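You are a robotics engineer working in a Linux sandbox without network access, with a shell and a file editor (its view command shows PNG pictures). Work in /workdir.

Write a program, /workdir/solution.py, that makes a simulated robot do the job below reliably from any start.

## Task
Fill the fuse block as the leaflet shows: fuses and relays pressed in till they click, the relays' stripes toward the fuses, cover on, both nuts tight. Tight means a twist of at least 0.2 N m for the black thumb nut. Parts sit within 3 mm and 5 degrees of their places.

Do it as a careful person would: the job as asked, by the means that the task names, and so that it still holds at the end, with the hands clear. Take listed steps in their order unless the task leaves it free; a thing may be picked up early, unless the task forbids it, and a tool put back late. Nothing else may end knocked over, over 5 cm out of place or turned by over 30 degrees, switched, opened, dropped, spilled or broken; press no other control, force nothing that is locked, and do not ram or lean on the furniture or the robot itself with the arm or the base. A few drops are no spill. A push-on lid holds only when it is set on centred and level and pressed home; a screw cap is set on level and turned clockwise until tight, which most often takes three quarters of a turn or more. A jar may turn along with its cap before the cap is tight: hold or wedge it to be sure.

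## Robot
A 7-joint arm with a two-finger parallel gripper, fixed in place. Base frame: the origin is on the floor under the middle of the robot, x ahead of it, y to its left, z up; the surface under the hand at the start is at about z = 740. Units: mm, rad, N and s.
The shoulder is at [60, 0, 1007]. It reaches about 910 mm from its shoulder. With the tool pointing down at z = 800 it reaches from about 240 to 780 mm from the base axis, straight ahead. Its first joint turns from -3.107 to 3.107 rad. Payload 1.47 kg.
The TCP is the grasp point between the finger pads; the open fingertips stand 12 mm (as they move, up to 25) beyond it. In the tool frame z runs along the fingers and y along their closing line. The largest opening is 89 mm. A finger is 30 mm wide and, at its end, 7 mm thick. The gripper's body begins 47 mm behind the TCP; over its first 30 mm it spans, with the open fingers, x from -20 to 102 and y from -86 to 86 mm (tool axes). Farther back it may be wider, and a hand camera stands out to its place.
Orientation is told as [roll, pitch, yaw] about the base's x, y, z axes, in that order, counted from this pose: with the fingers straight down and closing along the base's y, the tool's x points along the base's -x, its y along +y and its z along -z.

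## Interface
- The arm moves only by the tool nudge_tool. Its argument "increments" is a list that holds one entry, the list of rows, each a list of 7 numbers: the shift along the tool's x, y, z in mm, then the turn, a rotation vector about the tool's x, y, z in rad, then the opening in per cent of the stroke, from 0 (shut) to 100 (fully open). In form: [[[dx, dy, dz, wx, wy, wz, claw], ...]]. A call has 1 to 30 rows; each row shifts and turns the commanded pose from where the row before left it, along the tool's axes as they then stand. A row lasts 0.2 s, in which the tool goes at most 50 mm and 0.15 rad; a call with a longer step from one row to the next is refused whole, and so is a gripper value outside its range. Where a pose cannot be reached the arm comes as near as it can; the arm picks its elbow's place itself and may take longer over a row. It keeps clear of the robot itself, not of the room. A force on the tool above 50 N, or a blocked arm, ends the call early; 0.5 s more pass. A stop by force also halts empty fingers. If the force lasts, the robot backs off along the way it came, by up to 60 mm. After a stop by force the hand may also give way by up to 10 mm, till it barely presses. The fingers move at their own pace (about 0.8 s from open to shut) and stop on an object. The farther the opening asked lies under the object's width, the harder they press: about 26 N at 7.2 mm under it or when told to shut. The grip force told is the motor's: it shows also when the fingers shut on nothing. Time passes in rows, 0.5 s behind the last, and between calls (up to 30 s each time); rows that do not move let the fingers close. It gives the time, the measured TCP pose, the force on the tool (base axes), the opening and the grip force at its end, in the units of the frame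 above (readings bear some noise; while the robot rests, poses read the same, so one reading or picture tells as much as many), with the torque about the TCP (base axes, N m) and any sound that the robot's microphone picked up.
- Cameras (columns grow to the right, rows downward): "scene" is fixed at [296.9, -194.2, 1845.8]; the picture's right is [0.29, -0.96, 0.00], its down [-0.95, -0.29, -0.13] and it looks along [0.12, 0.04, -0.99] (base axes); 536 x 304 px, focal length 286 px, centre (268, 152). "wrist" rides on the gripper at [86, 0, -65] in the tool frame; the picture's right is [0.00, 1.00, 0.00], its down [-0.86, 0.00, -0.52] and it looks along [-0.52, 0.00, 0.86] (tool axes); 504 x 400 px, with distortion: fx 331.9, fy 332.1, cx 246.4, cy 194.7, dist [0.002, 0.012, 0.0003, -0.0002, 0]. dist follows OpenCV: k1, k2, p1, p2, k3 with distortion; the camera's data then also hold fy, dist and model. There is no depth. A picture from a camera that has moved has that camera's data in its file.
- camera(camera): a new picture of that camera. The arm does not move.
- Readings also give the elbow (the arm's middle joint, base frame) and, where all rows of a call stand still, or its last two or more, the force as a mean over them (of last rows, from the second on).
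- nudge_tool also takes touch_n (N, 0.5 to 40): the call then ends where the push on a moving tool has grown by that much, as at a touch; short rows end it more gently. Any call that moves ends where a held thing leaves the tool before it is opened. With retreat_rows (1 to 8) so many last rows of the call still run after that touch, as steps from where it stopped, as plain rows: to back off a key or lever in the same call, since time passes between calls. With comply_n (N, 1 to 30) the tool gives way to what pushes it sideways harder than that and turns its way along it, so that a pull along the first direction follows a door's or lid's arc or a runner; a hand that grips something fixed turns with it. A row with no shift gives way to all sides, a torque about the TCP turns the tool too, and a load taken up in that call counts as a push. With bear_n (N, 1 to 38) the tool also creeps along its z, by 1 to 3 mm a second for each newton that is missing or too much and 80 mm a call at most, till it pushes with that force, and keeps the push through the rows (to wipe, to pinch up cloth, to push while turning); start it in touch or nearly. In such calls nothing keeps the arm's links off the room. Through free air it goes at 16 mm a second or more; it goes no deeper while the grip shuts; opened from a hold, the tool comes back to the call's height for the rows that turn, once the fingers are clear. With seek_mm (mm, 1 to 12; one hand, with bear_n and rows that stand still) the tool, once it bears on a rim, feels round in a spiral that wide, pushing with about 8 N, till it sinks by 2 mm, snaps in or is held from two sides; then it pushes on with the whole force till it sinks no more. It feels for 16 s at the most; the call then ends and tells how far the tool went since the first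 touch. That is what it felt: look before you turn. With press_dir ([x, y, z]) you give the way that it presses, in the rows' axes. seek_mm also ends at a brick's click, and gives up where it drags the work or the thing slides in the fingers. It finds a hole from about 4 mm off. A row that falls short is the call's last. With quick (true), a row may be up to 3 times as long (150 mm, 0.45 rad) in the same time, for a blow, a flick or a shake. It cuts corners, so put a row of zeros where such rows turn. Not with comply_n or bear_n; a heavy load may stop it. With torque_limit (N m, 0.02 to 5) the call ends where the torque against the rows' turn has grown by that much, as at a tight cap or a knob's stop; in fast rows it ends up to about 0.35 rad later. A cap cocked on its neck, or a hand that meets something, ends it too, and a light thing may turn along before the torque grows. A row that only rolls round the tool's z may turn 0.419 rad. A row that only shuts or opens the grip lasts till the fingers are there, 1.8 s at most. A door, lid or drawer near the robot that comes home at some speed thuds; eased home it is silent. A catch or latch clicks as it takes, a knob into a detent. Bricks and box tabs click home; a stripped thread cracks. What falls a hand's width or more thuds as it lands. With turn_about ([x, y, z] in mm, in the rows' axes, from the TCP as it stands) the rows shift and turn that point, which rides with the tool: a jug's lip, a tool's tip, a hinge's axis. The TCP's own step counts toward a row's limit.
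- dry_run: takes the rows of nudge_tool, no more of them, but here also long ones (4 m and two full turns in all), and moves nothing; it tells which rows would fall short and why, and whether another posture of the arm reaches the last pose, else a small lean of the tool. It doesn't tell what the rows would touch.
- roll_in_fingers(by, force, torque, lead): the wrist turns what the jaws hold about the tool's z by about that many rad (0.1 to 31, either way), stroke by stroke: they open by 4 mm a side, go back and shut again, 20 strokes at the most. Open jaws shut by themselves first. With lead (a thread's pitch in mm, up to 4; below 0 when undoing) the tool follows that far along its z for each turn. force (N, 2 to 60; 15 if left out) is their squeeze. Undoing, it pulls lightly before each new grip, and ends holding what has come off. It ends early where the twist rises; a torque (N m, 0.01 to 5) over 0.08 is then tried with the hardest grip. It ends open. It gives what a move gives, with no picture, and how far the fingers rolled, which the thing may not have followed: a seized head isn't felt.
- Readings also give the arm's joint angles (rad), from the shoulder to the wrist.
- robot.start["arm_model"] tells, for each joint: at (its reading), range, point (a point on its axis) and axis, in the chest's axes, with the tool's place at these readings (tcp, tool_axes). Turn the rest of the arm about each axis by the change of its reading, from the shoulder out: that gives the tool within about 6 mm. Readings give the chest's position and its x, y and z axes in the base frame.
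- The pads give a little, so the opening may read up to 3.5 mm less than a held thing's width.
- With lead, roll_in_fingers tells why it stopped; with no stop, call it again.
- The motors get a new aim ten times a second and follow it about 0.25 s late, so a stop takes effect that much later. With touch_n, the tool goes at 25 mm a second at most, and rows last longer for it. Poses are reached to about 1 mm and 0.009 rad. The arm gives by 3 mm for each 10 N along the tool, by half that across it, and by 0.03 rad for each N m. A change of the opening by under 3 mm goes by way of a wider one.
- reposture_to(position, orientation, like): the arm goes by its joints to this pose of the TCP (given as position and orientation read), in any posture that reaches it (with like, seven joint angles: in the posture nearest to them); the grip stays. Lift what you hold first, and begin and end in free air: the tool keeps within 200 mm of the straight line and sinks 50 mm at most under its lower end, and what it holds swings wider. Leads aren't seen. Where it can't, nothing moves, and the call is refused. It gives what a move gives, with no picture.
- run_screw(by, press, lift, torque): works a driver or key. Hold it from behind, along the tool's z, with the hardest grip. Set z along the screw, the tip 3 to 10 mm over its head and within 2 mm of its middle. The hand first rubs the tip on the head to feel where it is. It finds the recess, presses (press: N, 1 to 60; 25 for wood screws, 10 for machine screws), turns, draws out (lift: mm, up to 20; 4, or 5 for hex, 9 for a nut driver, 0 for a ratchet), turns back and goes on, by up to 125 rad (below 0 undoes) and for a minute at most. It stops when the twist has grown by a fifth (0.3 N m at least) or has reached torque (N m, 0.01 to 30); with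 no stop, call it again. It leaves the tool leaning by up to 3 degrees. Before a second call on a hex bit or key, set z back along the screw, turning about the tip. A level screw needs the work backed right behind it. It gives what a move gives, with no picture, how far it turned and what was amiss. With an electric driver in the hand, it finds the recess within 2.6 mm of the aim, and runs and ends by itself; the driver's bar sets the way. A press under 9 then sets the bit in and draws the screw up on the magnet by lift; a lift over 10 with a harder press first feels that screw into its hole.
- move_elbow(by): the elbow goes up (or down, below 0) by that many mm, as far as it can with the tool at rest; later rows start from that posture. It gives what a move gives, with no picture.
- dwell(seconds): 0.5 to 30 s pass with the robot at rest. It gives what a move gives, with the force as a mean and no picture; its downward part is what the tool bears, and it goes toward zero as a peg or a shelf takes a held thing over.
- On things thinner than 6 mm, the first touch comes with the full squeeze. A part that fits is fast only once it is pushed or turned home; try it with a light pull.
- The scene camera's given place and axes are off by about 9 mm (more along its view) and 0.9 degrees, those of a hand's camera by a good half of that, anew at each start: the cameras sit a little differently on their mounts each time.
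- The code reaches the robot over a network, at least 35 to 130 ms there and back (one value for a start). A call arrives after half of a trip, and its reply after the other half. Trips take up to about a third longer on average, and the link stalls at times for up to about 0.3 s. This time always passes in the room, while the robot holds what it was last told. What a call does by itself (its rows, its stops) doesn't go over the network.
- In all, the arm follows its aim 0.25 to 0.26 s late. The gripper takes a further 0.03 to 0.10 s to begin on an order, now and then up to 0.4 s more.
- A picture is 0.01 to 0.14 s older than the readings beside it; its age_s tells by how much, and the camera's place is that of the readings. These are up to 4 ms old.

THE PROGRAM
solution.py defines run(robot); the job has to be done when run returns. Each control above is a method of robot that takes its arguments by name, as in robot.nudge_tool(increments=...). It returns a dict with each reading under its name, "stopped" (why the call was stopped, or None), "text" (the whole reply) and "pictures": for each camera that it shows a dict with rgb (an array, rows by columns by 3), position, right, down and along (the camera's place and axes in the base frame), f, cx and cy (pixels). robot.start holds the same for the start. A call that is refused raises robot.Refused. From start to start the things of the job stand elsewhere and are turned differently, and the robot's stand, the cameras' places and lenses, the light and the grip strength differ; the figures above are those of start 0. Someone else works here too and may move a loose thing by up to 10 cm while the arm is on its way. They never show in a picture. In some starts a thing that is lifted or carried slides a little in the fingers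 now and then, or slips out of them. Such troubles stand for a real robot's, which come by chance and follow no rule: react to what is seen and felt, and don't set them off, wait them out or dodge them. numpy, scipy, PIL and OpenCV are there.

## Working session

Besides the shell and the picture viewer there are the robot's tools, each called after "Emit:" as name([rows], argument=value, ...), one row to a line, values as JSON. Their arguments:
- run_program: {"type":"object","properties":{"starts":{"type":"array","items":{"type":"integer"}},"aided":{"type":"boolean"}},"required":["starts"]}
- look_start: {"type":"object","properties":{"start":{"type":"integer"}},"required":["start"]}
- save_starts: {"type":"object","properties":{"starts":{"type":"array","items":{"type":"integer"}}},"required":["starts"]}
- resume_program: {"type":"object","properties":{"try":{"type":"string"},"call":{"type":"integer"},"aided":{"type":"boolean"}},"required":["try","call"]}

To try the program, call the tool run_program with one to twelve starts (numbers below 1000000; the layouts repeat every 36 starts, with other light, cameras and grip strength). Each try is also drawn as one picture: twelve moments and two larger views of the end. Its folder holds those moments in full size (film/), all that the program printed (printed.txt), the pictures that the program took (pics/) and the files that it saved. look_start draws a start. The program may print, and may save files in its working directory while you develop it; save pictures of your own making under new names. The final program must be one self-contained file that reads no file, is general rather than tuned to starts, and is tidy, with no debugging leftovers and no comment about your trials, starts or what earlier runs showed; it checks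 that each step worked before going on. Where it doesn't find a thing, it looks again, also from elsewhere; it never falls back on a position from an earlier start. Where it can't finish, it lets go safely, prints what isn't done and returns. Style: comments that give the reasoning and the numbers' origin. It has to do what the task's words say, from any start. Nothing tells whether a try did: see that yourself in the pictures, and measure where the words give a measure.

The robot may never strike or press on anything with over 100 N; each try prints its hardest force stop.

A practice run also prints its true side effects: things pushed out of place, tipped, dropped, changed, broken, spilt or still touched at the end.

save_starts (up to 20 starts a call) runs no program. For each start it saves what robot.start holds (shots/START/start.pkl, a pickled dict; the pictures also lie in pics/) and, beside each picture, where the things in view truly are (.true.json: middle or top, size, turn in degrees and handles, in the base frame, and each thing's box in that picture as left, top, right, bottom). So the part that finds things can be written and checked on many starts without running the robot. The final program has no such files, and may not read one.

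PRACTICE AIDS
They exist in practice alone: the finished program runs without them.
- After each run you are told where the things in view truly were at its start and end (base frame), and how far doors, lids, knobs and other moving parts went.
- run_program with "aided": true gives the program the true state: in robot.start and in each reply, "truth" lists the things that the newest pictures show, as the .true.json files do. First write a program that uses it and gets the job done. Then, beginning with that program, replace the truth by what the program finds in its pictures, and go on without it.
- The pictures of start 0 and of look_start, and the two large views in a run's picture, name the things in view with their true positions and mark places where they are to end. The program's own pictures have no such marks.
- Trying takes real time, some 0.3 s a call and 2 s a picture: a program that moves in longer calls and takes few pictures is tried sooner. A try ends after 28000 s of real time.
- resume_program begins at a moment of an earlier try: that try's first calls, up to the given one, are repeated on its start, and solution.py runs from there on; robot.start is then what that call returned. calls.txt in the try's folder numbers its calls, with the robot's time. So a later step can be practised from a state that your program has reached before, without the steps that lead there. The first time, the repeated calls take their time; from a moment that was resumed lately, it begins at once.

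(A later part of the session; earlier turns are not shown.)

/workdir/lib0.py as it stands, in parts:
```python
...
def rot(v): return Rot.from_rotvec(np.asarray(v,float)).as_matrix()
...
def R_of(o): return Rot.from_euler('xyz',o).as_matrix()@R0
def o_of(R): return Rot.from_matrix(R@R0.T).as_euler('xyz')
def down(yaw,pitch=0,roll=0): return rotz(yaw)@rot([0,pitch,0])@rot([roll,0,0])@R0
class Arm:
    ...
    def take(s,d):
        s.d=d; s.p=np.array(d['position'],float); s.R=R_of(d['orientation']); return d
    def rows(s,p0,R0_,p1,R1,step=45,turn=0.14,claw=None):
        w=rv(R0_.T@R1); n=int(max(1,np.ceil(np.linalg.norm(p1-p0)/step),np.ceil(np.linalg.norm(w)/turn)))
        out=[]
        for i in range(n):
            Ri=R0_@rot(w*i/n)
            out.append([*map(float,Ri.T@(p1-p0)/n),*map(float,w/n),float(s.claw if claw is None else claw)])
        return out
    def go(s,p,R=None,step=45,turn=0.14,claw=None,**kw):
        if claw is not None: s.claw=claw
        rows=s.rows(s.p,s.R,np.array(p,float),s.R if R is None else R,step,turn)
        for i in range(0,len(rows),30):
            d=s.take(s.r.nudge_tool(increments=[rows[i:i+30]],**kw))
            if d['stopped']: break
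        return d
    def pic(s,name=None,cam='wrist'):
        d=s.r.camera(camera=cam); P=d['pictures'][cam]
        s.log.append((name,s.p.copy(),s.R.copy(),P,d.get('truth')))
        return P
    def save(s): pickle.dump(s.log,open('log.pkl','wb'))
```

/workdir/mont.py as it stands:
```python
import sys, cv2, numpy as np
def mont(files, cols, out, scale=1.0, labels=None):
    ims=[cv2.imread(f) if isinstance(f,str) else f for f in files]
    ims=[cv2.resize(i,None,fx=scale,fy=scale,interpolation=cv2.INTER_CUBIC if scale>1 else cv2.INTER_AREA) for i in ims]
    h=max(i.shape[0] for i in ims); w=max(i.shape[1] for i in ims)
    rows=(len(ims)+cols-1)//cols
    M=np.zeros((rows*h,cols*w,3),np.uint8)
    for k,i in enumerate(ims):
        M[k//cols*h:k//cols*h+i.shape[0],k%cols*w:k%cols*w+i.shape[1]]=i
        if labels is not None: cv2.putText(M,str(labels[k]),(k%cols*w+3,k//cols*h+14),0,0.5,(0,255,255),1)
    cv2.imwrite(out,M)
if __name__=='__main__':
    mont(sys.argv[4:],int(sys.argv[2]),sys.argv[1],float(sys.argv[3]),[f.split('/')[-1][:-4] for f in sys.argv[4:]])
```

View /workdir/runs/004_start0/film.png

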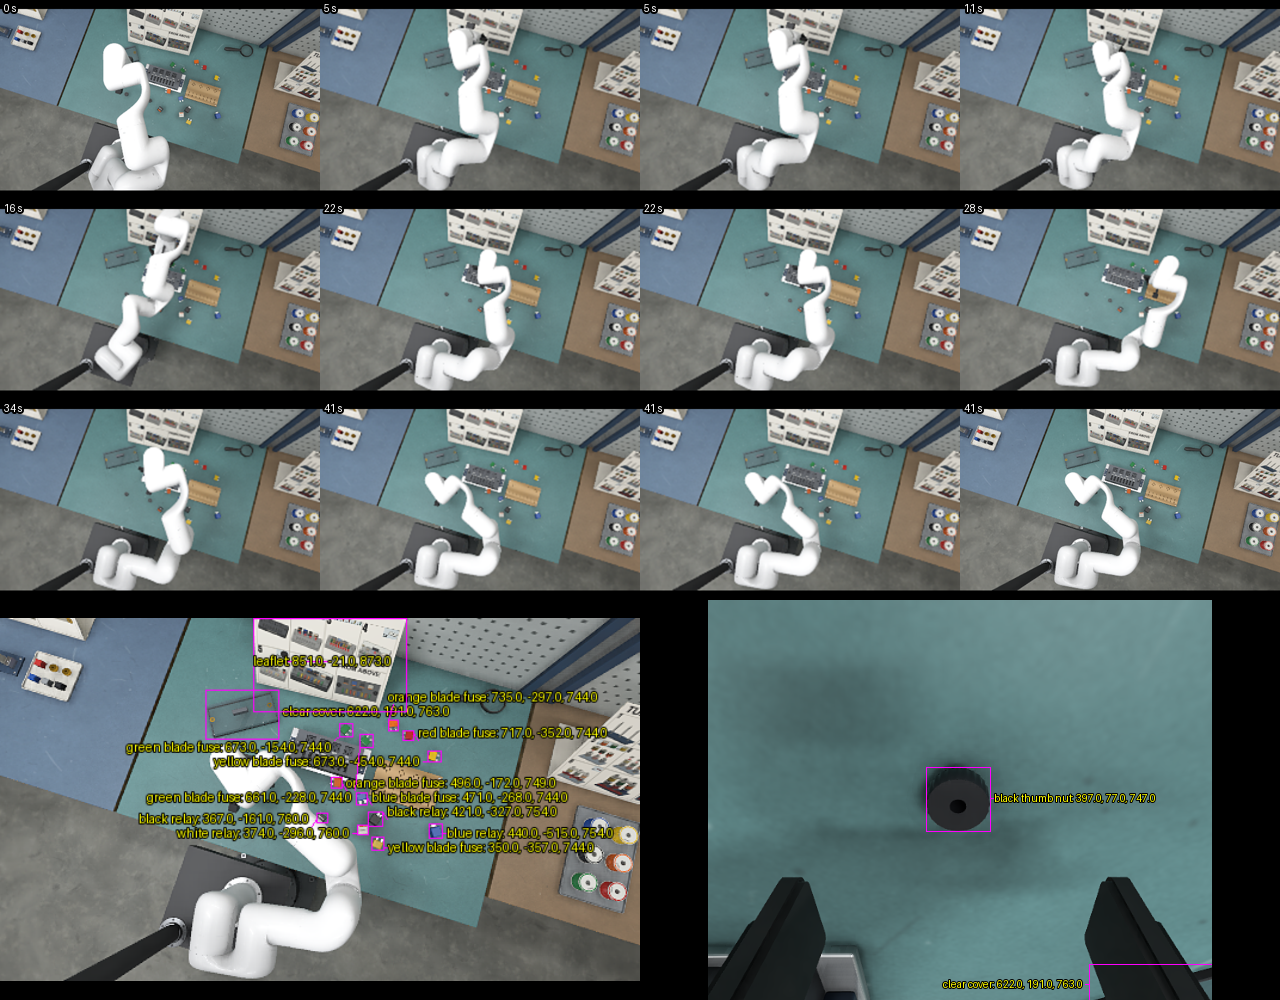

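```bash
cd /workdir; cat >> lib0.py <<'E'
np.set_printoptions(suppress=True,precision=3,linewidth=200)
def brot(ax,a):
    K=np.array([[0,-ax[2],ax[1]],[ax[2],0,-ax[0]],[-ax[1],ax[0],0]])
    return np.eye(3)+np.sin(a)[:,None,None]*K+(1-np.cos(a))[:,None,None]*(K@K)
class Kin:
    def __init__(s,st):
        m=st['arm_model']; C=np.array(st['chest axes']).T; c=np.array(st['chest position'])
        s.at=np.array(m['at']); s.lo,s.hi=np.array(m['range']).T
        s.pt=np.array(m['point'])@C.T+c; s.ax=np.array(m['axis'])@C.T; s.ax/=np.linalg.norm(s.ax,axis=1)[:,None]
        s.p0=np.array(st['position'],float); s.R0=R_of(st['orientation'])
    def fk(s,q):
        q=np.atleast_2d(q); n=len(q); R=np.tile(np.eye(3),(n,1,1)); t=np.zeros((n,3)); P=[];A=[]
        for j in range(7):
            P.append(R@s.pt[j]+t); A.append(R@s.ax[j])
            R=R@brot(s.ax[j],q[:,j]-s.at[j]); t=P[-1]-R@s.pt[j]
        return R@s.p0+t,R@s.R0,np.stack(P,1),np.stack(A,1)
    def ik(s,p,R,q0,it=60):
        q=np.atleast_2d(q0).astype(float).copy()
        for i in range(it):
            fp,fR,P,A=s.fk(q)
            e=np.concatenate([(p-fp)/300,Rot.from_matrix(R@fR.transpose(0,2,1)).as_rotvec()],1)
            J=np.concatenate([np.cross(A,fp[:,None]-P)/300,A],2).transpose(0,2,1)
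            g=np.zeros_like(q); g[:,2]=-0.3*q[:,2]*(i<it-10)
            r=e-(J@g[...,None])[...,0]
            dq=g+(J.transpose(0,2,1)@np.linalg.solve(J@J.transpose(0,2,1)+1e-3*np.eye(6),r[...,None]))[...,0]
            dq*=np.minimum(1,0.4/(np.abs(dq).max(1,keepdims=True)+1e-9))
            q=np.clip(q+dq,s.lo+.05,s.hi-.05)
        return q,np.linalg.norm(e,axis=1)*300
    def solve(s,p,R):
        az=np.arctan2(p[1],p[0]-60)
        q0=np.array([[az,0,0,1.7,j5,1.4,j7] for j7 in(0,-2,2) for j5 in (0,-1.2,1.2)])
        q,e=s.ik(np.array(p,float),R,q0)
        k=np.argmin(e+0.1*np.abs(q[:,[2,4,6]]).sum(1)); return q[k],e[k]
def brief(d): return ' '.join(f'{k[:6]}={d[k]}' for k in d if k in('t','position','orientation','wrist_force','moment','finger_gap','finger_force','joint angles') )+' '+str({k:v for k,v in d.items() if k not in('t','position','orientation','wrist_force','moment','finger_gap','finger_force','joint angles','text','pictures','truth','elbow','chest position','chest axes',"joints allow a turn about the tool's z of",'arm_model') and v is not None})
def repo(a,K,p,R):
    q,e=K.solve(p,R)
    d=a.take(a.r.reposture_to(position=[float(x) for x in p],orientation=[float(x) for x in o_of(R)],like=[float(x) for x in q]))
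    print('repo',np.array(p),q,round(e,2),brief(d)); return d
E
cat lib0.py > solution.py; cat >> solution.py <<'E'
def run(robot):
    a=Arm(robot); K=Kin(robot.start)
    t0=time.time()
    repo(a,K,[450,-100,1050],down(np.pi)); print('real',time.time()-t0)
    def n(rows,**k):
        d=a.take(robot.nudge_tool(increments=[rows],**k)); print(rows[0],len(rows),brief(d)); return d
    for i in range(3): n([[0,0,0,0,0,0,100]])
    for i in range(4): n([[0.3,0,0,0,0,0,100]])
    for i in range(2): n([[-0.3,0,0,0,0,0,100]])
    for i in range(3): n([[20,0,0,0,0,0,100]])
    n([[0,0,0,0,0,0,100]]*3)
    for i in range(3): n([[-20,0,0,0,0,0,100]]+[[0,0,0,0,0,0,100]]*2)
    for i in range(3): n([[0,0,0,0.004,0,0,100]])
    print('real',time.time()-t0)
    S=robot.start['pictures']['scene']
    c=S['position']+S['along']*330
    fw=-S['right']*0-S['down']; 
    p=c+S['down']*-90
    for k,R in enumerate([np.array([np.cross(S['right'],fw),S['right'],fw]).T, np.array([S['right'],np.cross(fw,S['right']),fw]).T, np.array([-np.cross(S['right'],fw),-S['right'],fw]).T]):
        R=Rot.from_matrix(R).as_matrix()
        try:
            repo(a,K,p,R); a.pic('g',cam='scene')
            if k<2:
                n([[0,0,0,0,0,0,35]]);a.pic('g',cam='scene');n([[0,0,0,0,0,0,100]])
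        except Exception as e: print(e)
    repo(a,K,[450,-100,1050],down(np.pi))
    for c in (75,50,40,33,20,10,0,100):
        n([[0,0,0,0,0,0,c]]); a.pic('claw%d'%c)
    print('real',time.time()-t0)
    def look(target,dist,R):
        along=R@np.array([-.52,0,.86]); along/=np.linalg.norm(along)
        p=np.array(target)-dist*along-R@np.array([86,0,-65.])
        d=a.go(p,R); print('cmd',p.round(1),o_of(R).round(3),K.solve(p,R)[0],brief(d), K.fk(d['joint angles'])[0]-a.p)
        a.pic('blk')
    for tgt,dist in(([570,-100,780],230),([570,-370,760],230)):
        for yaw,pit in((0,.54),(0,0),(1,0.1),(1.57,.54),(2.2,0),(0,.9),(-1,.1),(-1.57,.54),(-2.2,0),(0,.3)):
            look(tgt,dist,down(np.pi+yaw,pit))
    print('real',time.time()-t0)
    a.save()
E
```

```text
(no output)
```

Emit:
run_program(starts=[0], aided=true)

```text
start 0: the program ran to its end; ended at 101 s after 89 calls; force stops 0; side effects: none; picture: runs/005_start0/film.png
truly, at the start (base frame, mm): clear cover middle [622.0, 191.0, 763.0], turned -58.0 degrees; black relay middle [367.0, -161.0, 760.0], turned -112.0 degrees; blue relay middle [440.0, -515.0, 754.0], turned -49.0 degrees; black relay middle [421.0, -327.0, 754.0], turned -92.0 degrees; white relay middle [374.0, -296.0, 760.0], turned 109.0 degrees; green blade fuse middle [673.0, -154.0, 744.0], turned 65.0 degrees; yellow blade fuse middle [350.0, -357.0, 744.0], turned 171.0 degrees; red blade fuse middle [717.0, -352.0, 744.0], turned -82.0 degrees; orange blade fuse middle [735.0, -297.0, 744.0], turned 24.0 degrees; blue blade fuse middle [471.0, -268.0, 744.0], turned 32.0 degrees; yellow blade fuse middle [673.0, -454.0, 744.0], turned 86.0 degrees; orange blade fuse middle [496.0, -172.0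, 749.0], turned 0.0 degrees; green blade fuse middle [661.0, -228.0, 744.0], turned 147.0 degrees; black thumb nut middle [402.0, -81.0, 747.0], turned -126.0 degrees; black thumb nut middle [397.0, 77.0, 747.0], turned -104.0 degrees; leaflet middle [851.0, -21.0, 873.0], turned -87.0 degrees
truly, at the end (base frame, mm): clear cover middle [622.0, 191.0, 763.0], turned -58.0 degrees; black relay middle [367.0, -161.0, 760.0], turned -112.0 degrees; blue relay middle [440.0, -515.0, 754.0], turned -49.0 degrees; black relay middle [421.0, -327.0, 754.0], turned -92.0 degrees; white relay middle [374.0, -296.0, 760.0], turned 109.0 degrees; green blade fuse middle [673.0, -154.0, 744.0], turned 65.0 degrees; yellow blade fuse middle [350.0, -357.0, 744.0], turned 171.0 degrees; red blade fuse middle [717.0, -352.0, 744.0], turned -82.0 degrees; orange blade fuse middle [735.0, -297.0, 744.0], turned 24.0 degrees; blue blade fuse middle [471.0, -268.0, 744.0], turned 32.0 degrees; yellow blade fuse middle [673.0, -454.0, 744.0], turned 86.0 degrees; orange blade fuse middle [496.0, -172.0, 749.0], turned 0.0 degrees; green blade fuse middle [661.0, -228.0, 744.0], turned 147.0 degrees; black thumb nut middle [402.0, -81.0, 747.0], turned -126.0 degrees; magnifying glass middle [900.0, -540.0, 749.0], turned -78.0 degrees
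3 -2.304] t=84.4 positi=[579.4, -358.3, 893.1] orient=[-0.009, 0.141, -2.094] wrist_=[-0.5, 0.0, 0.0] moment=[-0.01, 0.01, 0.03] finger=88.7 finger=0.2 joint =[-3.061, -1.26, 1.588, 1.271, 1.375, 1.74, -2.234] {'out of reach, approached as far as the arm can': 'row 1 (row 1: joint 1 at its end (1 is at the shoulder); short by 5.0 mm and 0.052 rad)'} [[-0.208 -0.345 -0.335]]
cmd [ 550.6 -343.3  891.8] [ 0.     0.    -0.942] [-0.61   0.498  0.     1.586 -0.     1.057 -2.811] t=86.8 positi=[553.4, -341.6, 893.3] orient=[0.005, 0.007, -1.049] wrist_=[-0.7, -0.6, 0.5] moment=[-0.02, -0.01, 0.02] finger=88.7 finger=0.1 joint =[-3.058, -0.726, 2.197, 1.536, 0.621, 1.206, -3.063] {'out of reach, approached as far as the arm can': 'row 9 (row 9: joint 1, 7 at its end (1 is at the shoulder); short by 3.0 mm and 0.105 rad)'} [[ 0.39  -0.476 -0.349]]
cmd [ 487.3 -370.   867.8] [0.    0.9   3.142] [-0.867  0.274  0.     2.188  1.577  0.64  -2.212] t=90.7 positi=[487.1, -370.6, 868.3] orient=[-0.004, 0.892, 3.14] wrist_=[0.2, -0.4, 0.0] moment=[0.0, -0.02, 0.02] finger=88.7 finger=0.0 joint =[-2.922, -0.667, 1.89, 2.204, 1.855, 1.168, -2.121] {} [[-0.253 -0.242 -0.211]]
cmd [ 580.6 -386.6  894.5] [-0.     0.1    2.142] [-0.628  0.602 -0.     1.437 -0.042  1.01   0.392] t=93.3 positi=[581.6, -387.3, 894.2] orient=[-0.004, 0.103, 2.135] wrist_=[0.6, 0.4, -0.6] moment=[0.04, 0.01, -0.01] finger=88.7 finger=0.0 joint =[-2.998, -1.094, 1.803, 1.367, 1.072, 1.363, -0.134] {} [[ 0.105  0.65  -0.257]]
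cmd [ 570.  -330.5  890. ] [0.    0.54  1.572] [-0.444  0.405 -0.     1.836 -0.714  0.786  1.611] t=95.3 positi=[569.1, -330.2, 890.4] orient=[-0.003, 0.544, 1.576] wrist_=[0.1, -0.1, -0.6] moment=[-0.03, 0.0, 0.03] finger=88.7 finger=0.1 joint =[-2.482, -1.342, 1.585, 1.806, 1.1, 1.016, 0.508] {} [[ 0.111  0.096 -0.611]]
cmd [ 550.6 -396.7  891.8] [0.    0.    0.942] [-0.68   0.616  0.     1.399  0.001  1.126  1.518] t=97.2 positi=[552.0, -396.0, 892.1] orient=[0.002, 0.0, 0.944] wrist_=[-0.1, -0.5, -0.6] moment=[0.02, 0.02, -0.04] finger=88.7 finger=0.1 joint =[-3.058, -1.227, 1.635, 1.309, 1.222, 1.602, 0.977] {} [[ 0.388  0.322 -0.28 ]]
cmd [ 562.6 -370.   895.7] [0.    0.3   3.142] [-0.683  0.429  0.     1.758  0.281  0.74  -0.872] t=101.1 positi=[560.6, -370.8, 895.3] orient=[0.002, 0.298, 3.138] wrist_=[0.1, 0.2, 0.2] moment=[0.0, 0.0, 0.02] finger=88.7 finger=0.1 joint =[-2.875, -0.995, 1.758, 1.677, 1.302, 1.283, -1.363] {} [[-0.379 -0.003 -0.649]]
real 52.45969319343567
```

```bash
cd /workdir; cat $(ls -d runs/*|tail -1)/printed.txt | cut -c1-420 | sed 's/finger=[0-9.]* joint/j/; s/wrist_=[^]]*] moment=[^]]*]//'
```

```text
repo [ 450 -100 1050] [-0.251 -0.259  0.     2.072  0.     1.329 -0.252] 0.0 t=3.4 positi=[449.9, -100.0, 1050.5] orient=[0.002, 0.0, 3.14]  finger=88.9 j =[-0.248, -0.26, -0.002, 2.072, -0.002, 1.33, -0.25] {}
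real 1.1241583824157715
[0, 0, 0, 0, 0, 0, 100] 1 t=4.1 positi=[449.9, -99.8, 1050.3] orient=[0.002, 0.0, -3.14]  finger=88.9 j =[-0.248, -0.26, -0.002, 2.073, -0.002, 1.328, -0.25] {'mean force': [0.18, 0.02, -0.18]}
[0, 0, 0, 0, 0, 0, 100] 1 t=4.9 positi=[450.0, -99.8, 1050.3] orient=[0.002, 0.0, -3.14]  finger=88.9 j =[-0.248, -0.26, -0.002, 2.073, -0.002, 1.328, -0.25] {'mean force': [-0.08, -0.19, 0.56]}
[0, 0, 0, 0, 0, 0, 100] 1 t=5.7 positi=[450.0, -99.8, 1050.3] orient=[0.002, 0.0, -3.14]  finger=88.9 j =[-0.248, -0.26, -0.002, 2.073, -0.002, 1.328, -0.25] {'mean force': [-0.11, -0.29, 0.17]}
[0.3, 0, 0, 0, 0, 0, 100] 1 t=6.4 positi=[450.0, -99.8, 1050.3] orient=[0.002, 0.0, -3.14]  finger=88.9 j =[-0.248, -0.26, -0.002, 2.073, -0.002, 1.328, -0.25] {}
[0.3, 0, 0, 0, 0, 0, 100] 1 t=7.2 positi=[450.0, -99.8, 1050.3] orient=[0.002, 0.0, -3.14]  finger=88.9 j =[-0.248, -0.26, -0.002, 2.073, -0.002, 1.328, -0.25] {}
[0.3, 0, 0, 0, 0, 0, 100] 1 t=8.0 positi=[450.9, -99.4, 1049.8] orient=[0.002, 0.0, -3.14]  finger=88.9 j =[-0.246, -0.257, -0.002, 2.07, -0.002, 1.328, -0.25] {}
[0.3, 0, 0, 0, 0, 0, 100] 1 t=8.7 positi=[452.1, -99.1, 1049.9] orient=[0.002, 0.0, -3.14]  finger=88.9 j =[-0.246, -0.255, -0.002, 2.068, -0.002, 1.328, -0.248] {}
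[-0.3, 0, 0, 0, 0, 0, 100] 1 t=9.5 positi=[451.1, -100.6, 1050.2] orient=[0.002, 0.0, -3.14]  finger=88.9 j =[-0.248, -0.257, -0.003, 2.068, -0.002, 1.328, -0.251] {}
[-0.3, 0, 0, 0, 0, 0, 100] 1 t=10.2 positi=[451.2, -100.5, 1050.1] orient=[0.002, 0.0, -3.14]  finger=88.9 j =[-0.248, -0.255, -0.003, 2.068, -0.002, 1.328, -0.251] {}
[20, 0, 0, 0, 0, 0, 100] 1 t=11.0 positi=[470.9, -100.4, 1050.1] orient=[0.002, 0.0, -3.14]  finger=88.9 j =[-0.243, -0.192, 0.003, 2.007, -0.002, 1.326, -0.241] {}
[20, 0, 0, 0, 0, 0, 100] 1 t=11.8 positi=[489.4, -100.3, 1050.3] orient=[0.002, -0.002, -3.14]  finger=88.9 j =[-0.237, -0.129, 0.009, 1.944, 0.0, 1.328, -0.23] {}
[20, 0, 0, 0, 0, 0, 100] 1 t=12.6 positi=[509.6, -99.5, 1049.8] orient=[0.002, 0.0, -3.142]  finger=88.9 j =[-0.23, -0.065, 0.014, 1.876, -0.002, 1.332, -0.218] {}
[0, 0, 0, 0, 0, 0, 100] 3 t=13.7 positi=[509.3, -99.6, 1049.6] orient=[0.002, 0.0, -3.14]  finger=88.9 j =[-0.232, -0.066, 0.014, 1.878, 0.0, 1.33, -0.218] {'mean force': [0.21, 0.2, -0.04]}
[-20, 0, 0, 0, 0, 0, 100] 3 t=14.9 positi=[490.0, -100.3, 1050.3] orient=[0.002, 0.0, -3.14]  finger=88.9 j =[-0.236, -0.129, 0.007, 1.943, 0.0, 1.326, -0.23] {'mean force': [-0.49, -0.12, -0.03]}
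[-20, 0, 0, 0, 0, 0, 100] 3 t=16.1 positi=[470.2, -100.0, 1050.7] orient=[0.002, 0.0, -3.14]  finger=88.9 j =[-0.239, -0.194, 0.0, 2.007, -0.002, 1.328, -0.239] {'mean force': [-0.7, -0.08, -0.34]}
[-20, 0, 0, 0, 0, 0, 100] 3 t=17.2 positi=[450.3, -100.1, 1049.8] orient=[0.002, 0.0, -3.14]  finger=88.9 j =[-0.243, -0.258, -0.007, 2.073, -0.003, 1.326, -0.25] {'mean force': [-0.24, 0.09, 0.02]}
[0, 0, 0, 0.004, 0, 0, 100] 1 t=18.0 positi=[450.4, -100.1, 1050.8] orient=[0.002, 0.0, -3.14]  finger=88.9 j =[-0.243, -0.258, -0.007, 2.07, -0.003, 1.33, -0.25] {}
[0, 0, 0, 0.004, 0, 0, 100] 1 t=18.7 positi=[450.5, -100.2, 1050.8] orient=[-0.007, -0.002, -3.14]  finger=88.9 j =[-0.243, -0.255, -0.01, 2.065, 0.003, 1.335, -0.255] {}
[0, 0, 0, 0.004, 0, 0, 100] 1 t=19.5 positi=[450.4, -100.3, 1049.4] orient=[-0.007, -0.002, -3.14]  finger=88.9 j =[-0.243, -0.255, -0.01, 2.068, 0.003, 1.332, -0.255] {}
real 7.18627405166626
repo [ 423.065 -155.965 1530.191] [ 1.549 -1.411 -0.377  1.766 -1.352  0.981  0.25 ] 0.0 t=23.8 positi=[423.0, -156.1, 1530.4] orient=[3.125, 1.44, 0.28]  finger=88.9 j =[1.0, -0.408, -1.333, 0.922, -2.398, -1.018, 2.295] {}
[0, 0, 0, 0, 0, 0, 35] 1 t=25.2 positi=[423.0, -155.9, 1530.4] orient=[3.121, 1.442, 0.278]  finger=31.7 j =[1.0, -0.408, -1.335, 0.922, -2.398, -1.019, 2.295] {'mean force': [0.03, -0.15, -0.15]}
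[0, 0, 0, 0, 0, 0, 100] 1 t=26.6 positi=[423.0, -155.9, 1530.4] orient=[3.121, 1.442, 0.278]  finger=89.1 j =[1.0, -0.408, -1.335, 0.922, -2.398, -1.019, 2.295] {'mean force': [-0.06, -0.08, 0.09]}
repo [ 423.065 -155.965 1530.191] [ 0.479 -0.841 -0.54   1.849  0.503  0.493  0.743] 0.0 t=34.4 positi=[423.1, -156.0, 1529.8] orient=[-1.7, -0.004, 1.864]  finger=89.1 j =[1.658, -0.866, -0.34, 0.984, 1.972, -1.148, -1.536] {}
[0, 0, 0, 0, 0, 0, 35] 1 t=35.9 positi=[422.9, -156.1, 1529.8] orient=[-1.7, -0.004, 1.864]  finger=30.8 j =[1.658, -0.866, -0.339, 0.983, 1.972, -1.148, -1.536] {'mean force': [-0.13, -0.08, 0.0]}
[0, 0, 0, 0, 0, 0, 100] 1 t=37.3 positi=[422.9, -156.1, 1529.9] orient=[-1.7, -0.004, 1.864]  finger=88.6 j =[1.658, -0.866, -0.339, 0.983, 1.972, -1.148, -1.536] {'mean force': [-0.03, -0.01, -0.22]}
repo [ 423.065 -155.965 1530.191] [-0.957 -0.535  0.     1.762  1.589  1.227  1.89 ] 0.0 t=39.4 positi=[423.1, -155.2, 1530.2] orient=[3.112, -1.44, -2.819]  finger=88.6 j =[1.274, -0.665, -0.82, 0.888, 2.908, -0.941, -0.365] {}
repo [ 450 -100 1050] [-0.251 -0.259  0.     2.072  0.     1.329 -0.252] 0.0 t=43.7 positi=[449.9, -99.9, 1049.9] orient=[0.0, -0.003, -3.141]  finger=88.6 j =[-0.236, -0.257, -0.012, 2.07, -0.003, 1.332, -0.248] {}
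[0, 0, 0, 0, 0, 0, 75] 1 t=44.8 positi=[450.0, -99.9, 1049.9] orient=[0.0, -0.003, -3.141]  finger=66.8 j =[-0.236, -0.257, -0.014, 2.07, -0.003, 1.332, -0.248] {'mean force': [-0.01, -0.04, 0.3]}
[0, 0, 0, 0, 0, 0, 50] 1 t=45.9 positi=[450.0, -99.9, 1049.9] orient=[0.0, -0.003, -3.141]  finger=44.7 j =[-0.236, -0.257, -0.014, 2.07, -0.003, 1.332, -0.248] {'mean force': [0.06, 0.32, -0.13]}
[0, 0, 0, 0, 0, 0, 40] 1 t=47.1 positi=[450.0, -99.9, 1049.9] orient=[0.0, -0.003, -3.141]  finger=35.8 j =[-0.236, -0.257, -0.014, 2.07, -0.003, 1.332, -0.248] {'mean force': [-0.15, -0.32, -0.11]}
[0, 0, 0, 0, 0, 0, 33] 1 t=48.1 positi=[450.0, -100.0, 1049.9] orient=[0.0, -0.003, -3.141]  finger=30.1 j =[-0.236, -0.257, -0.014, 2.07, -0.003, 1.332, -0.248] {'mean force': [0.31, 0.03, 0.32]}
[0, 0, 0, 0, 0, 0, 20] 1 t=49.2 positi=[450.0, -100.0, 1049.9] orient=[0.0, -0.003, -3.141]  finger=17.5 j =[-0.236, -0.257, -0.014, 2.07, -0.003, 1.332, -0.248] {'mean force': [0.33, 0.12, -0.05]}
[0, 0, 0, 0, 0, 0, 10] 1 t=50.2 positi=[450.0, -99.9, 1049.9] orient=[0.0, -0.003, -3.141]  finger=9.3 j =[-0.236, -0.257, -0.014, 2.07, -0.003, 1.332, -0.248] {'mean force': [-0.03, -0.19, -0.21]}
[0, 0, 0, 0, 0, 0, 0] 1 t=51.3 positi=[450.0, -99.9, 1049.9] orient=[0.0, -0.003, -3.141]  finger=0.1 j =[-0.236, -0.257, -0.014, 2.07, -0.003, 1.332, -0.248] {'mean force': [0.04, -0.19, -0.16]}
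[0, 0, 0, 0, 0, 0, 100] 1 t=52.9 positi=[450.0, -99.9, 1049.9] orient=[0.0, -0.003, -3.141]  finger=88.7 j =[-0.236, -0.257, -0.014, 2.07, -0.003, 1.332, -0.248] {'mean force': [-0.02, -0.06, -0.03]}
real 23.257920026779175
cmd [ 530.5 -100.   910. ] [0.    0.54  3.142] [-0.18  -0.117 -0.     2.562  0.517  0.188 -0.666] t=54.6 positi=[531.8, -99.3, 909.4] orient=[-0.003, 0.541, 3.142]  finger=88.7 j =[-0.042, -0.113, -0.14, 2.562, 0.483, 0.18, -0.641] {} [[ 0.036 -0.078 -0.294]]
cmd [ 603.  -100.   911.8] [0.    0.    3.142] [-0.182  0.322  0.     1.788  0.     1.031 -0.184] t=56.1 positi=[601.0, -101.1, 912.9] orient=[0.007, 0.002, 3.14]  finger=88.7 j =[-0.106, 0.314, -0.086, 1.798, 0.023, 1.026, -0.197] {} [[ 0.486 -0.369  0.508]]
cmd [580.6 -83.4 914.5] [ 0.     0.1   -2.142] [-0.192  0.215  0.     1.94   0.114  0.953 -1.258] t=58.3 positi=[581.2, -82.3, 913.9] orient=[-0.005, 0.107, -2.14]  finger=88.7 j =[-0.239, 0.22, 0.049, 1.936, 0.11, 0.955, -1.255] {} [[ 0.227 -0.17  -0.319]]
cmd [ 570.  -139.5  910. ] [ 0.     0.54  -1.572] [-0.466  0.426  0.     1.676  0.492  1.334 -2.227] t=60.4 positi=[570.1, -140.2, 911.3] orient=[0.003, 0.534, -1.573]  finger=88.7 j =[-0.546, 0.421, 0.096, 1.682, 0.454, 1.314, -2.199] {} [[ 0.171 -0.158  0.228]]
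cmd [550.6 -73.3 911.8] [ 0.     0.    -0.942] [-0.148  0.144  0.     2.031 -0.     0.967 -2.349] t=62.2 positi=[551.1, -73.4, 912.6] orient=[0.004, 0.0, -0.943]  finger=88.7 j =[-0.316, 0.145, 0.173, 2.032, -0.028, 0.965, -2.328] {} [[-0.382 -0.515 -0.579]]
cmd [ 487.3 -100.   887.8] [0.    0.9   3.142] [-0.548  0.039  0.     2.866 -0.682 -0.706  0.189] t=66.3 positi=[486.7, -100.0, 887.4] orient=[0.0, 0.894, 3.138]  finger=88.7 j =[-0.353, -0.176, 0.147, 2.625, 2.402, 0.262, -2.527] {} [[-0.156  0.072 -0.645]]
cmd [ 580.6 -116.6  914.5] [-0.     0.1    2.142] [-0.195  0.213 -0.     1.951 -0.09   0.91   0.857] t=69.9 positi=[581.3, -116.1, 914.0] orient=[0.002, 0.103, 2.149]  finger=88.7 j =[-2.164, -0.792, 1.693, 1.899, 0.808, 1.157, 0.253] {} [[-0.002  0.214 -0.056]]
cmd [570.  -60.5 910. ] [0.    0.54  1.572] [ 0.089  0.24  -0.     1.967 -0.62   1.077  1.998] t=71.8 positi=[570.4, -60.2, 910.2] orient=[-0.004, 0.537, 1.569]  finger=88.7 j =[-1.852, -1.218, 1.536, 1.951, 0.771, 1.164, 1.038] {} [[-0.052 -0.551  0.086]]
cmd [ 550.6 -126.7  911.8] [0.    0.    0.942] [-0.253  0.177  0.     1.989  0.     0.976  1.946] t=73.6 positi=[549.9, -126.7, 911.3] orient=[0.0, 0.0, 0.939]  finger=88.7 j =[-2.182, -0.956, 1.55, 1.915, 0.979, 1.389, 1.295] {} [[ 0.448 -0.274  0.208]]
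cmd [ 562.6 -100.   915.7] [0.    0.3   3.142] [-0.212  0.027  0.     2.266  0.118  0.558 -0.304] t=77.5 positi=[562.5, -99.8, 917.2] orient=[0.002, 0.297, -3.136]  finger=88.7 j =[-1.897, -0.506, 1.587, 2.203, 0.857, 0.799, -0.817] {} [[ 0.016  0.102 -0.081]]
cmd [ 530.5 -370.   890. ] [0.    0.54  3.142] [-0.733  0.309  0.     2.013  0.754  0.527 -1.341] t=79.6 positi=[529.3, -369.5, 888.3] orient=[-0.002, 0.541, 3.14]  finger=88.7 j =[-2.937, -0.597, 2.03, 1.96, 1.306, 0.908, -1.609] {} [[0.43  0.357 0.212]]
cmd [ 603.  -370.   891.8] [0.    0.    3.142] [-0.598  0.727  0.     1.215  0.     1.199 -0.599] t=81.1 positi=[599.2, -370.9, 892.2] orient=[0.003, 0.03, 3.14]  finger=88.7 j =[-3.056, -1.215, 1.691, 1.21, 1.222, 1.571, -1.105] {'out of reach, approached as far as the arm can': 'row 4 (row 4: joint 1 at its end (1 is at the shoulder); short by 5.0 mm a
cmd [ 580.6 -353.4  894.5] [ 0.     0.1   -2.142] [-0.63   0.613  0.     1.397  0.11   1.14  -1.677] t=83.3 positi=[580.2, -353.7, 894.3] orient=[0.002, 0.108, -2.141]  finger=88.7 j =[-3.03, -1.098, 1.784, 1.325, 1.152, 1.557, -2.147] {} [[ 0.097  0.102 -0.532]]
cmd [ 570.  -409.5  890. ] [ 0.     0.54  -1.572] [-0.917  1.053  0.264  0.716  0.147  1.743 -2.304] t=84.4 positi=[579.4, -358.3, 893.1] orient=[-0.009, 0.141, -2.094]  finger=88.7 j =[-3.061, -1.26, 1.588, 1.271, 1.375, 1.74, -2.234] {'out of reach, approached as far as the arm can': 'row 1 (row 1: joint 1 at its end (1 is at the shoulder); short by 5
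cmd [ 550.6 -343.3  891.8] [ 0.     0.    -0.942] [-0.61   0.498  0.     1.586 -0.     1.057 -2.811] t=86.8 positi=[553.4, -341.6, 893.3] orient=[0.005, 0.007, -1.049]  finger=88.7 j =[-3.058, -0.726, 2.197, 1.536, 0.621, 1.206, -3.063] {'out of reach, approached as far as the arm can': 'row 9 (row 9: joint 1, 7 at its end (1 is at the shoulder); shor
cmd [ 487.3 -370.   867.8] [0.    0.9   3.142] [-0.867  0.274  0.     2.188  1.577  0.64  -2.212] t=90.7 positi=[487.1, -370.6, 868.3] orient=[-0.004, 0.892, 3.14]  finger=88.7 j =[-2.922, -0.667, 1.89, 2.204, 1.855, 1.168, -2.121] {} [[-0.253 -0.242 -0.211]]
cmd [ 580.6 -386.6  894.5] [-0.     0.1    2.142] [-0.628  0.602 -0.     1.437 -0.042  1.01   0.392] t=93.3 positi=[581.6, -387.3, 894.2] orient=[-0.004, 0.103, 2.135]  finger=88.7 j =[-2.998, -1.094, 1.803, 1.367, 1.072, 1.363, -0.134] {} [[ 0.105  0.65  -0.257]]
cmd [ 570.  -330.5  890. ] [0.    0.54  1.572] [-0.444  0.405 -0.     1.836 -0.714  0.786  1.611] t=95.3 positi=[569.1, -330.2, 890.4] orient=[-0.003, 0.544, 1.576]  finger=88.7 j =[-2.482, -1.342, 1.585, 1.806, 1.1, 1.016, 0.508] {} [[ 0.111  0.096 -0.611]]
cmd [ 550.6 -396.7  891.8] [0.    0.    0.942] [-0.68   0.616  0.     1.399  0.001  1.126  1.518] t=97.2 positi=[552.0, -396.0, 892.1] orient=[0.002, 0.0, 0.944]  finger=88.7 j =[-3.058, -1.227, 1.635, 1.309, 1.222, 1.602, 0.977] {} [[ 0.388  0.322 -0.28 ]]
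cmd [ 562.6 -370.   895.7] [0.    0.3   3.142] [-0.683  0.429  0.     1.758  0.281  0.74  -0.872] t=101.1 positi=[560.6, -370.8, 895.3] orient=[0.002, 0.298, 3.138]  finger=88.7 j =[-2.875, -0.995, 1.758, 1.677, 1.302, 1.283, -1.363] {} [[-0.379 -0.003 -0.649]]
real 52.45969319343567
```

```bash
cd /workdir; python3 -c "
from mont import *
from lib0 import *
L=pickle.load(open('runs/005_start0/log.pkl','rb'))
ims=[]
for n,p,R,P,t in L:
    if n=='g':
        im=cv2.resize(P['rgb'][...,::-1],None,fx=3,fy=3,interpolation=cv2.INTER_CUBIC)
        def pr(X):
            v=p+R@np.array(X)-P['position']; return tuple(int(3*x+1) for x in (P['cx']+P['f']*(v@P['right'])/(v@P['along']),P['cy']+P['f']*(v@P['down'])/(v@P['along'])))
        side=abs(R[:,1]@P['along'])>.7
        for z in range(-200,41,20):
            for u in range(-100,121,20):
                cv2.circle(im,pr([u,0,z] if side else [0,u,z]),3 if u==0 and z==0 else 1,(0,0,255),-1)
        ims.append(im[100:850,450:1200])
mont(ims,3,'tmp/a.png',0.9)
mont([P['rgb'][200:,:,::-1] for n,p,R,P,t in L if n.startswith('claw')],3,'tmp/b.png',1)
"
```

```text
(no output)
```

View /workdir/tmp/a.png

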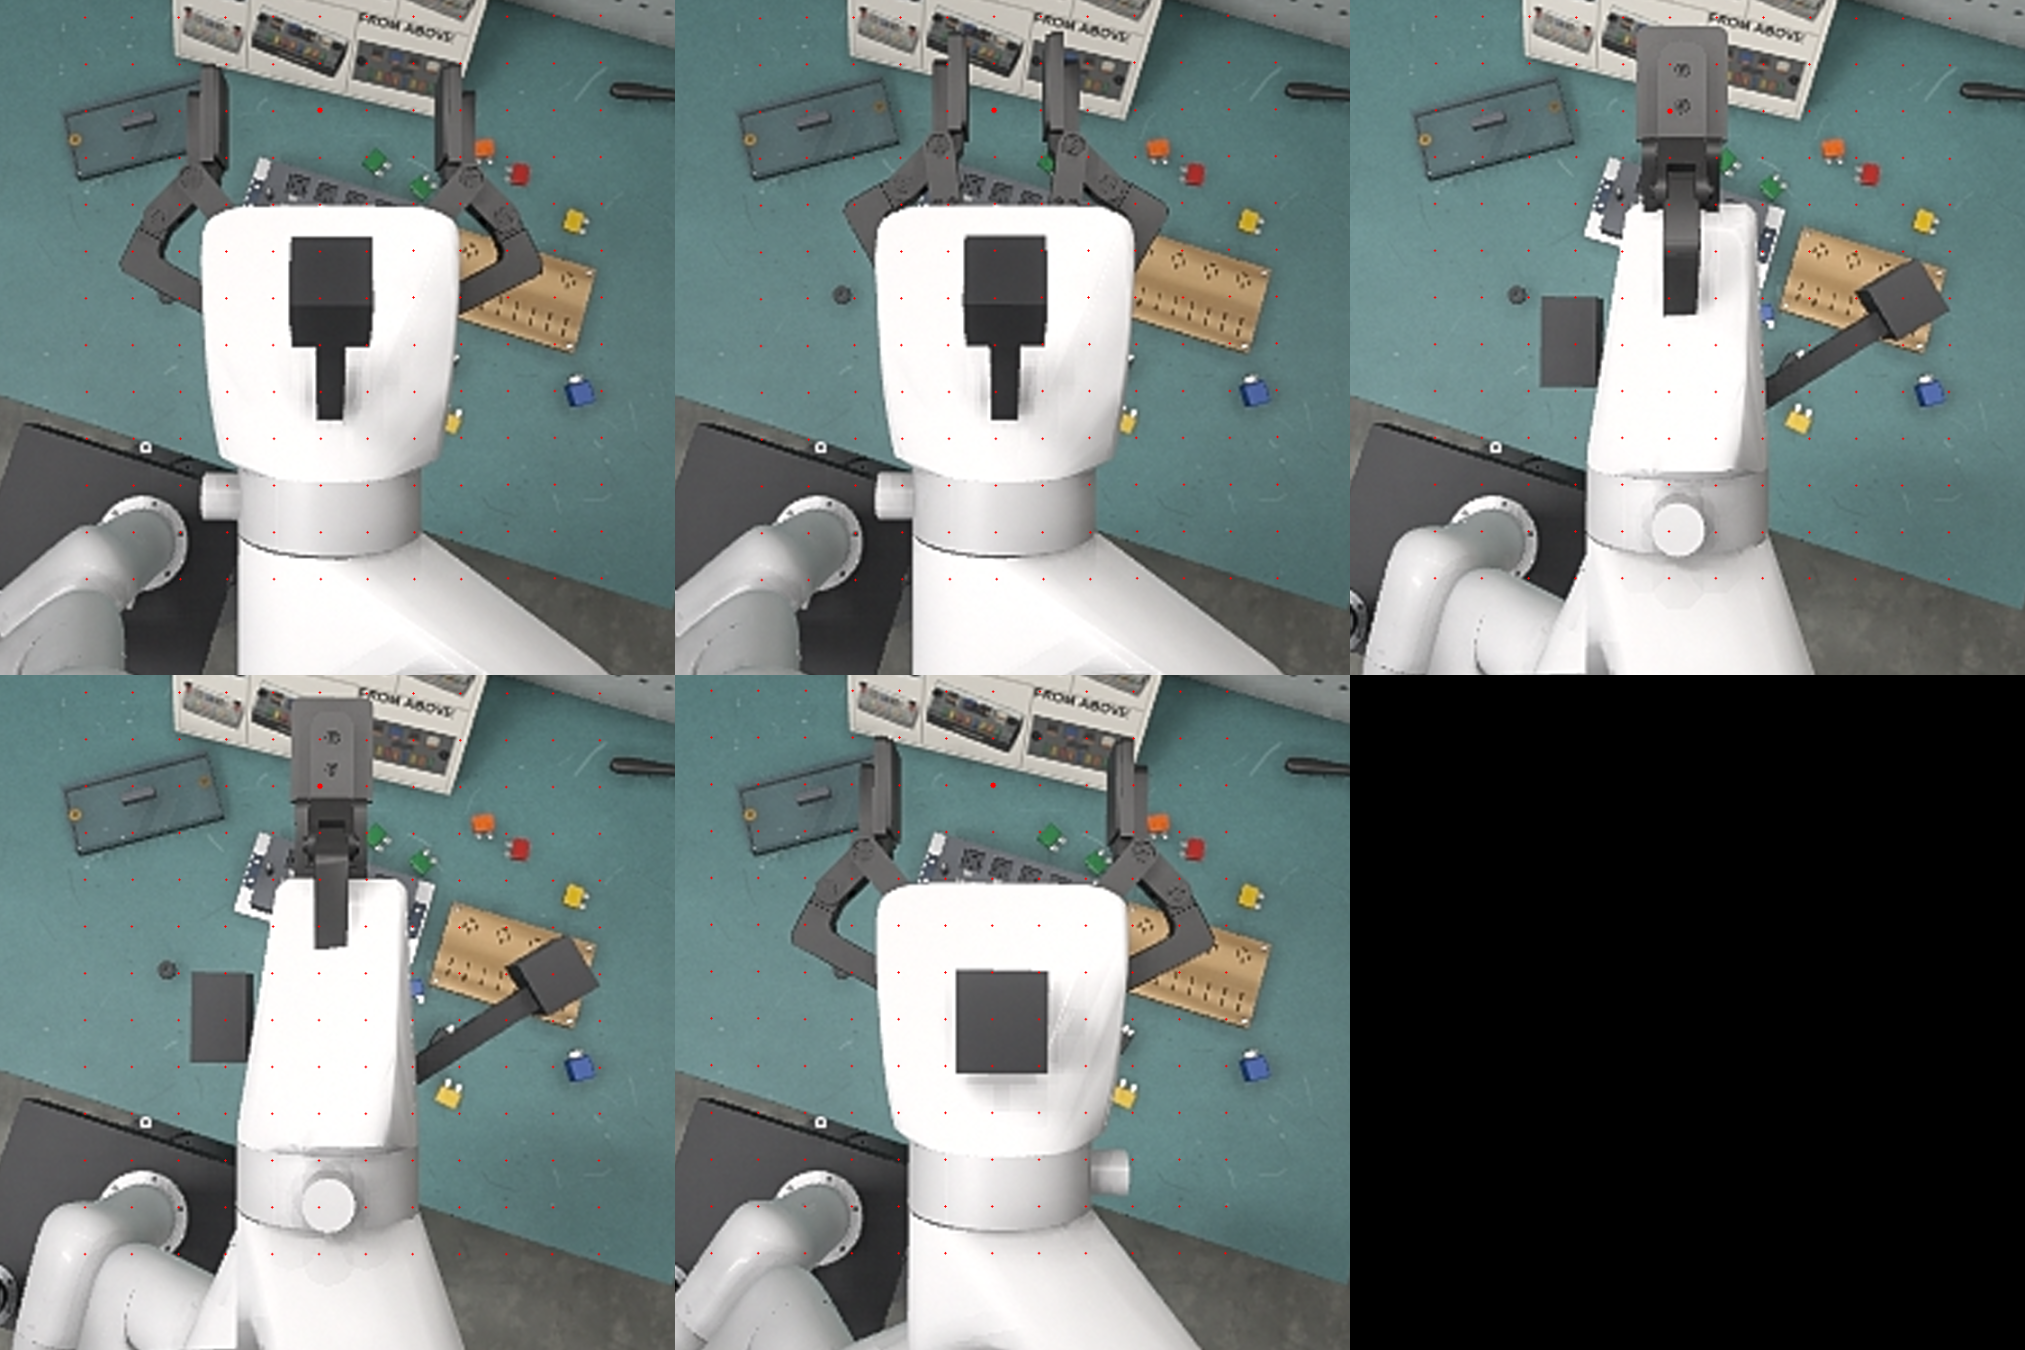

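View /workdir/tmp/b.png

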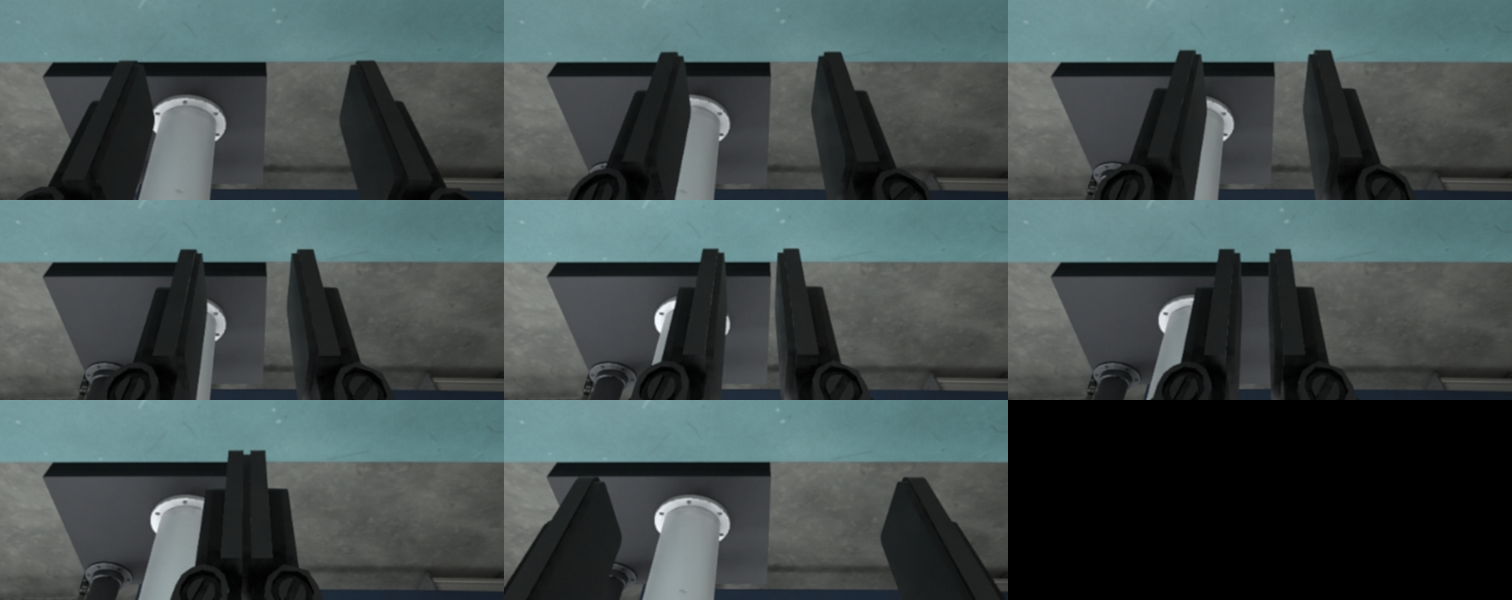

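```bash
cd /workdir; cat > vis0.py <<'E'
from lib0 import *
from mont import mont
class Cam:
    def __init__(s,P,cal=np.zeros(6),intr=np.zeros(4)):
        R=np.array([P['right'],P['down'],P['along']],float).T; u,_,v=np.linalg.svd(R); R=u@v
        s.c=np.array(P['position'])+R@cal[:3]; s.R=R@rot(cal[3:]); s.f=np.array([P['f'],P.get('fy',P['f'])])*(1+intr[0]); s.cc=np.array([P['cx'],P['cy']])+intr[1:3]
        s.d=np.array(P.get('dist',np.zeros(5)),float); s.d[0]+=intr[3]; s.rgb=P['rgb']
    def proj(s,X):
        v=(np.asarray(X,float)-s.c)@s.R; x=v[...,0]/v[...,2]; y=v[...,1]/v[...,2]; r=x*x+y*y; k1,k2,p1,p2,k3=s.d
        g=1+r*(k1+r*(k2+r*k3))
        return np.stack([x*g+2*p1*x*y+p2*(r+2*x*x),y*g+p1*(r+2*y*y)+2*p2*x*y],-1)*s.f+s.cc
    def ortho(s,x0,x1,y0,y1,z,res):
        X,Y=np.meshgrid(np.arange(x1,x0,-1/res),np.arange(y1,y0,-1/res),indexing='ij')
        uv=s.proj(np.stack([X,Y,np.full_like(X,z)],-1)).astype(np.float32)
        return cv2.remap(s.rgb,uv[...,0],uv[...,1],cv2.INTER_CUBIC)
def grid(im,x0,x1,y0,y1,res,step=10):
    im=np.ascontiguousarray(im[...,::-1])
    for x in range(int(np.ceil(x0/step))*step,int(x1),step):
        for y in range(int(np.ceil(y0/step))*step,int(y1),step):
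            cv2.circle(im,(int((y1-y)*res),int((x1-x)*res)),1,(0,0,255),-1)
        cv2.putText(im,str(x),(0,int((x1-x)*res)+4),0,.35,(0,255,255))
    for y in range(int(np.ceil(y0/(2*step)))*2*step,int(y1),2*step): cv2.putText(im,str(y),(int((y1-y)*res)-12,10),0,.35,(0,255,255))
    return im
E
python3 -c "
from vis0 import *
L=[l for l in pickle.load(open('runs/005_start0/log.pkl','rb')) if l[0]=='blk']
C=[Cam(l[3]) for l in L]
# height by photo-consistency
for rng,idx,zs in (((540,600,-180,-20),range(10),range(764,790,2)),((530,620,-440,-300),[10,11,12,14,15,16,17,18,19],range(746,770,2))):
  for z in zs:
    I=np.array([C[i].ortho(*rng,z,1).astype(float).mean(2) for i in idx]); I-=np.array([cv2.GaussianBlur(i,(0,0),5) for i in I]); print(z,np.abs(I-np.median(I,0)).mean().round(2),end='; ')
  print()
"
```

```text
764 15.08; 766 14.93; 768 14.67; 770 14.33; 772 13.78; 774 13.09; 776 12.32; 778 11.6; 780 10.72; 782 9.57; 784 8.34; 786 7.74; 788 9.18; 
746 5.93; 748 5.82; 750 5.65; 752 5.38; 754 4.94; 756 4.3; 758 3.65; 760 3.46; 762 4.15; 764 4.93; 766 5.48; 768 5.79; 
```

```bash
cd /workdir; python3 -c "
from vis0 import *
L=[l for l in pickle.load(open('runs/005_start0/log.pkl','rb')) if l[0]=='blk']
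C=[Cam(l[3]) for l in L]
r=(495,645,-240,40)
a=grid(C[0].ortho(*r,785.5,6),*r,6)
r2=(500,650,-500,-220)
b=grid(C[10].ortho(*r2,759.3,6),*r2,6)
mont([a,b],1,'tmp/a.png',1)
"
```

```text
(no output)
```

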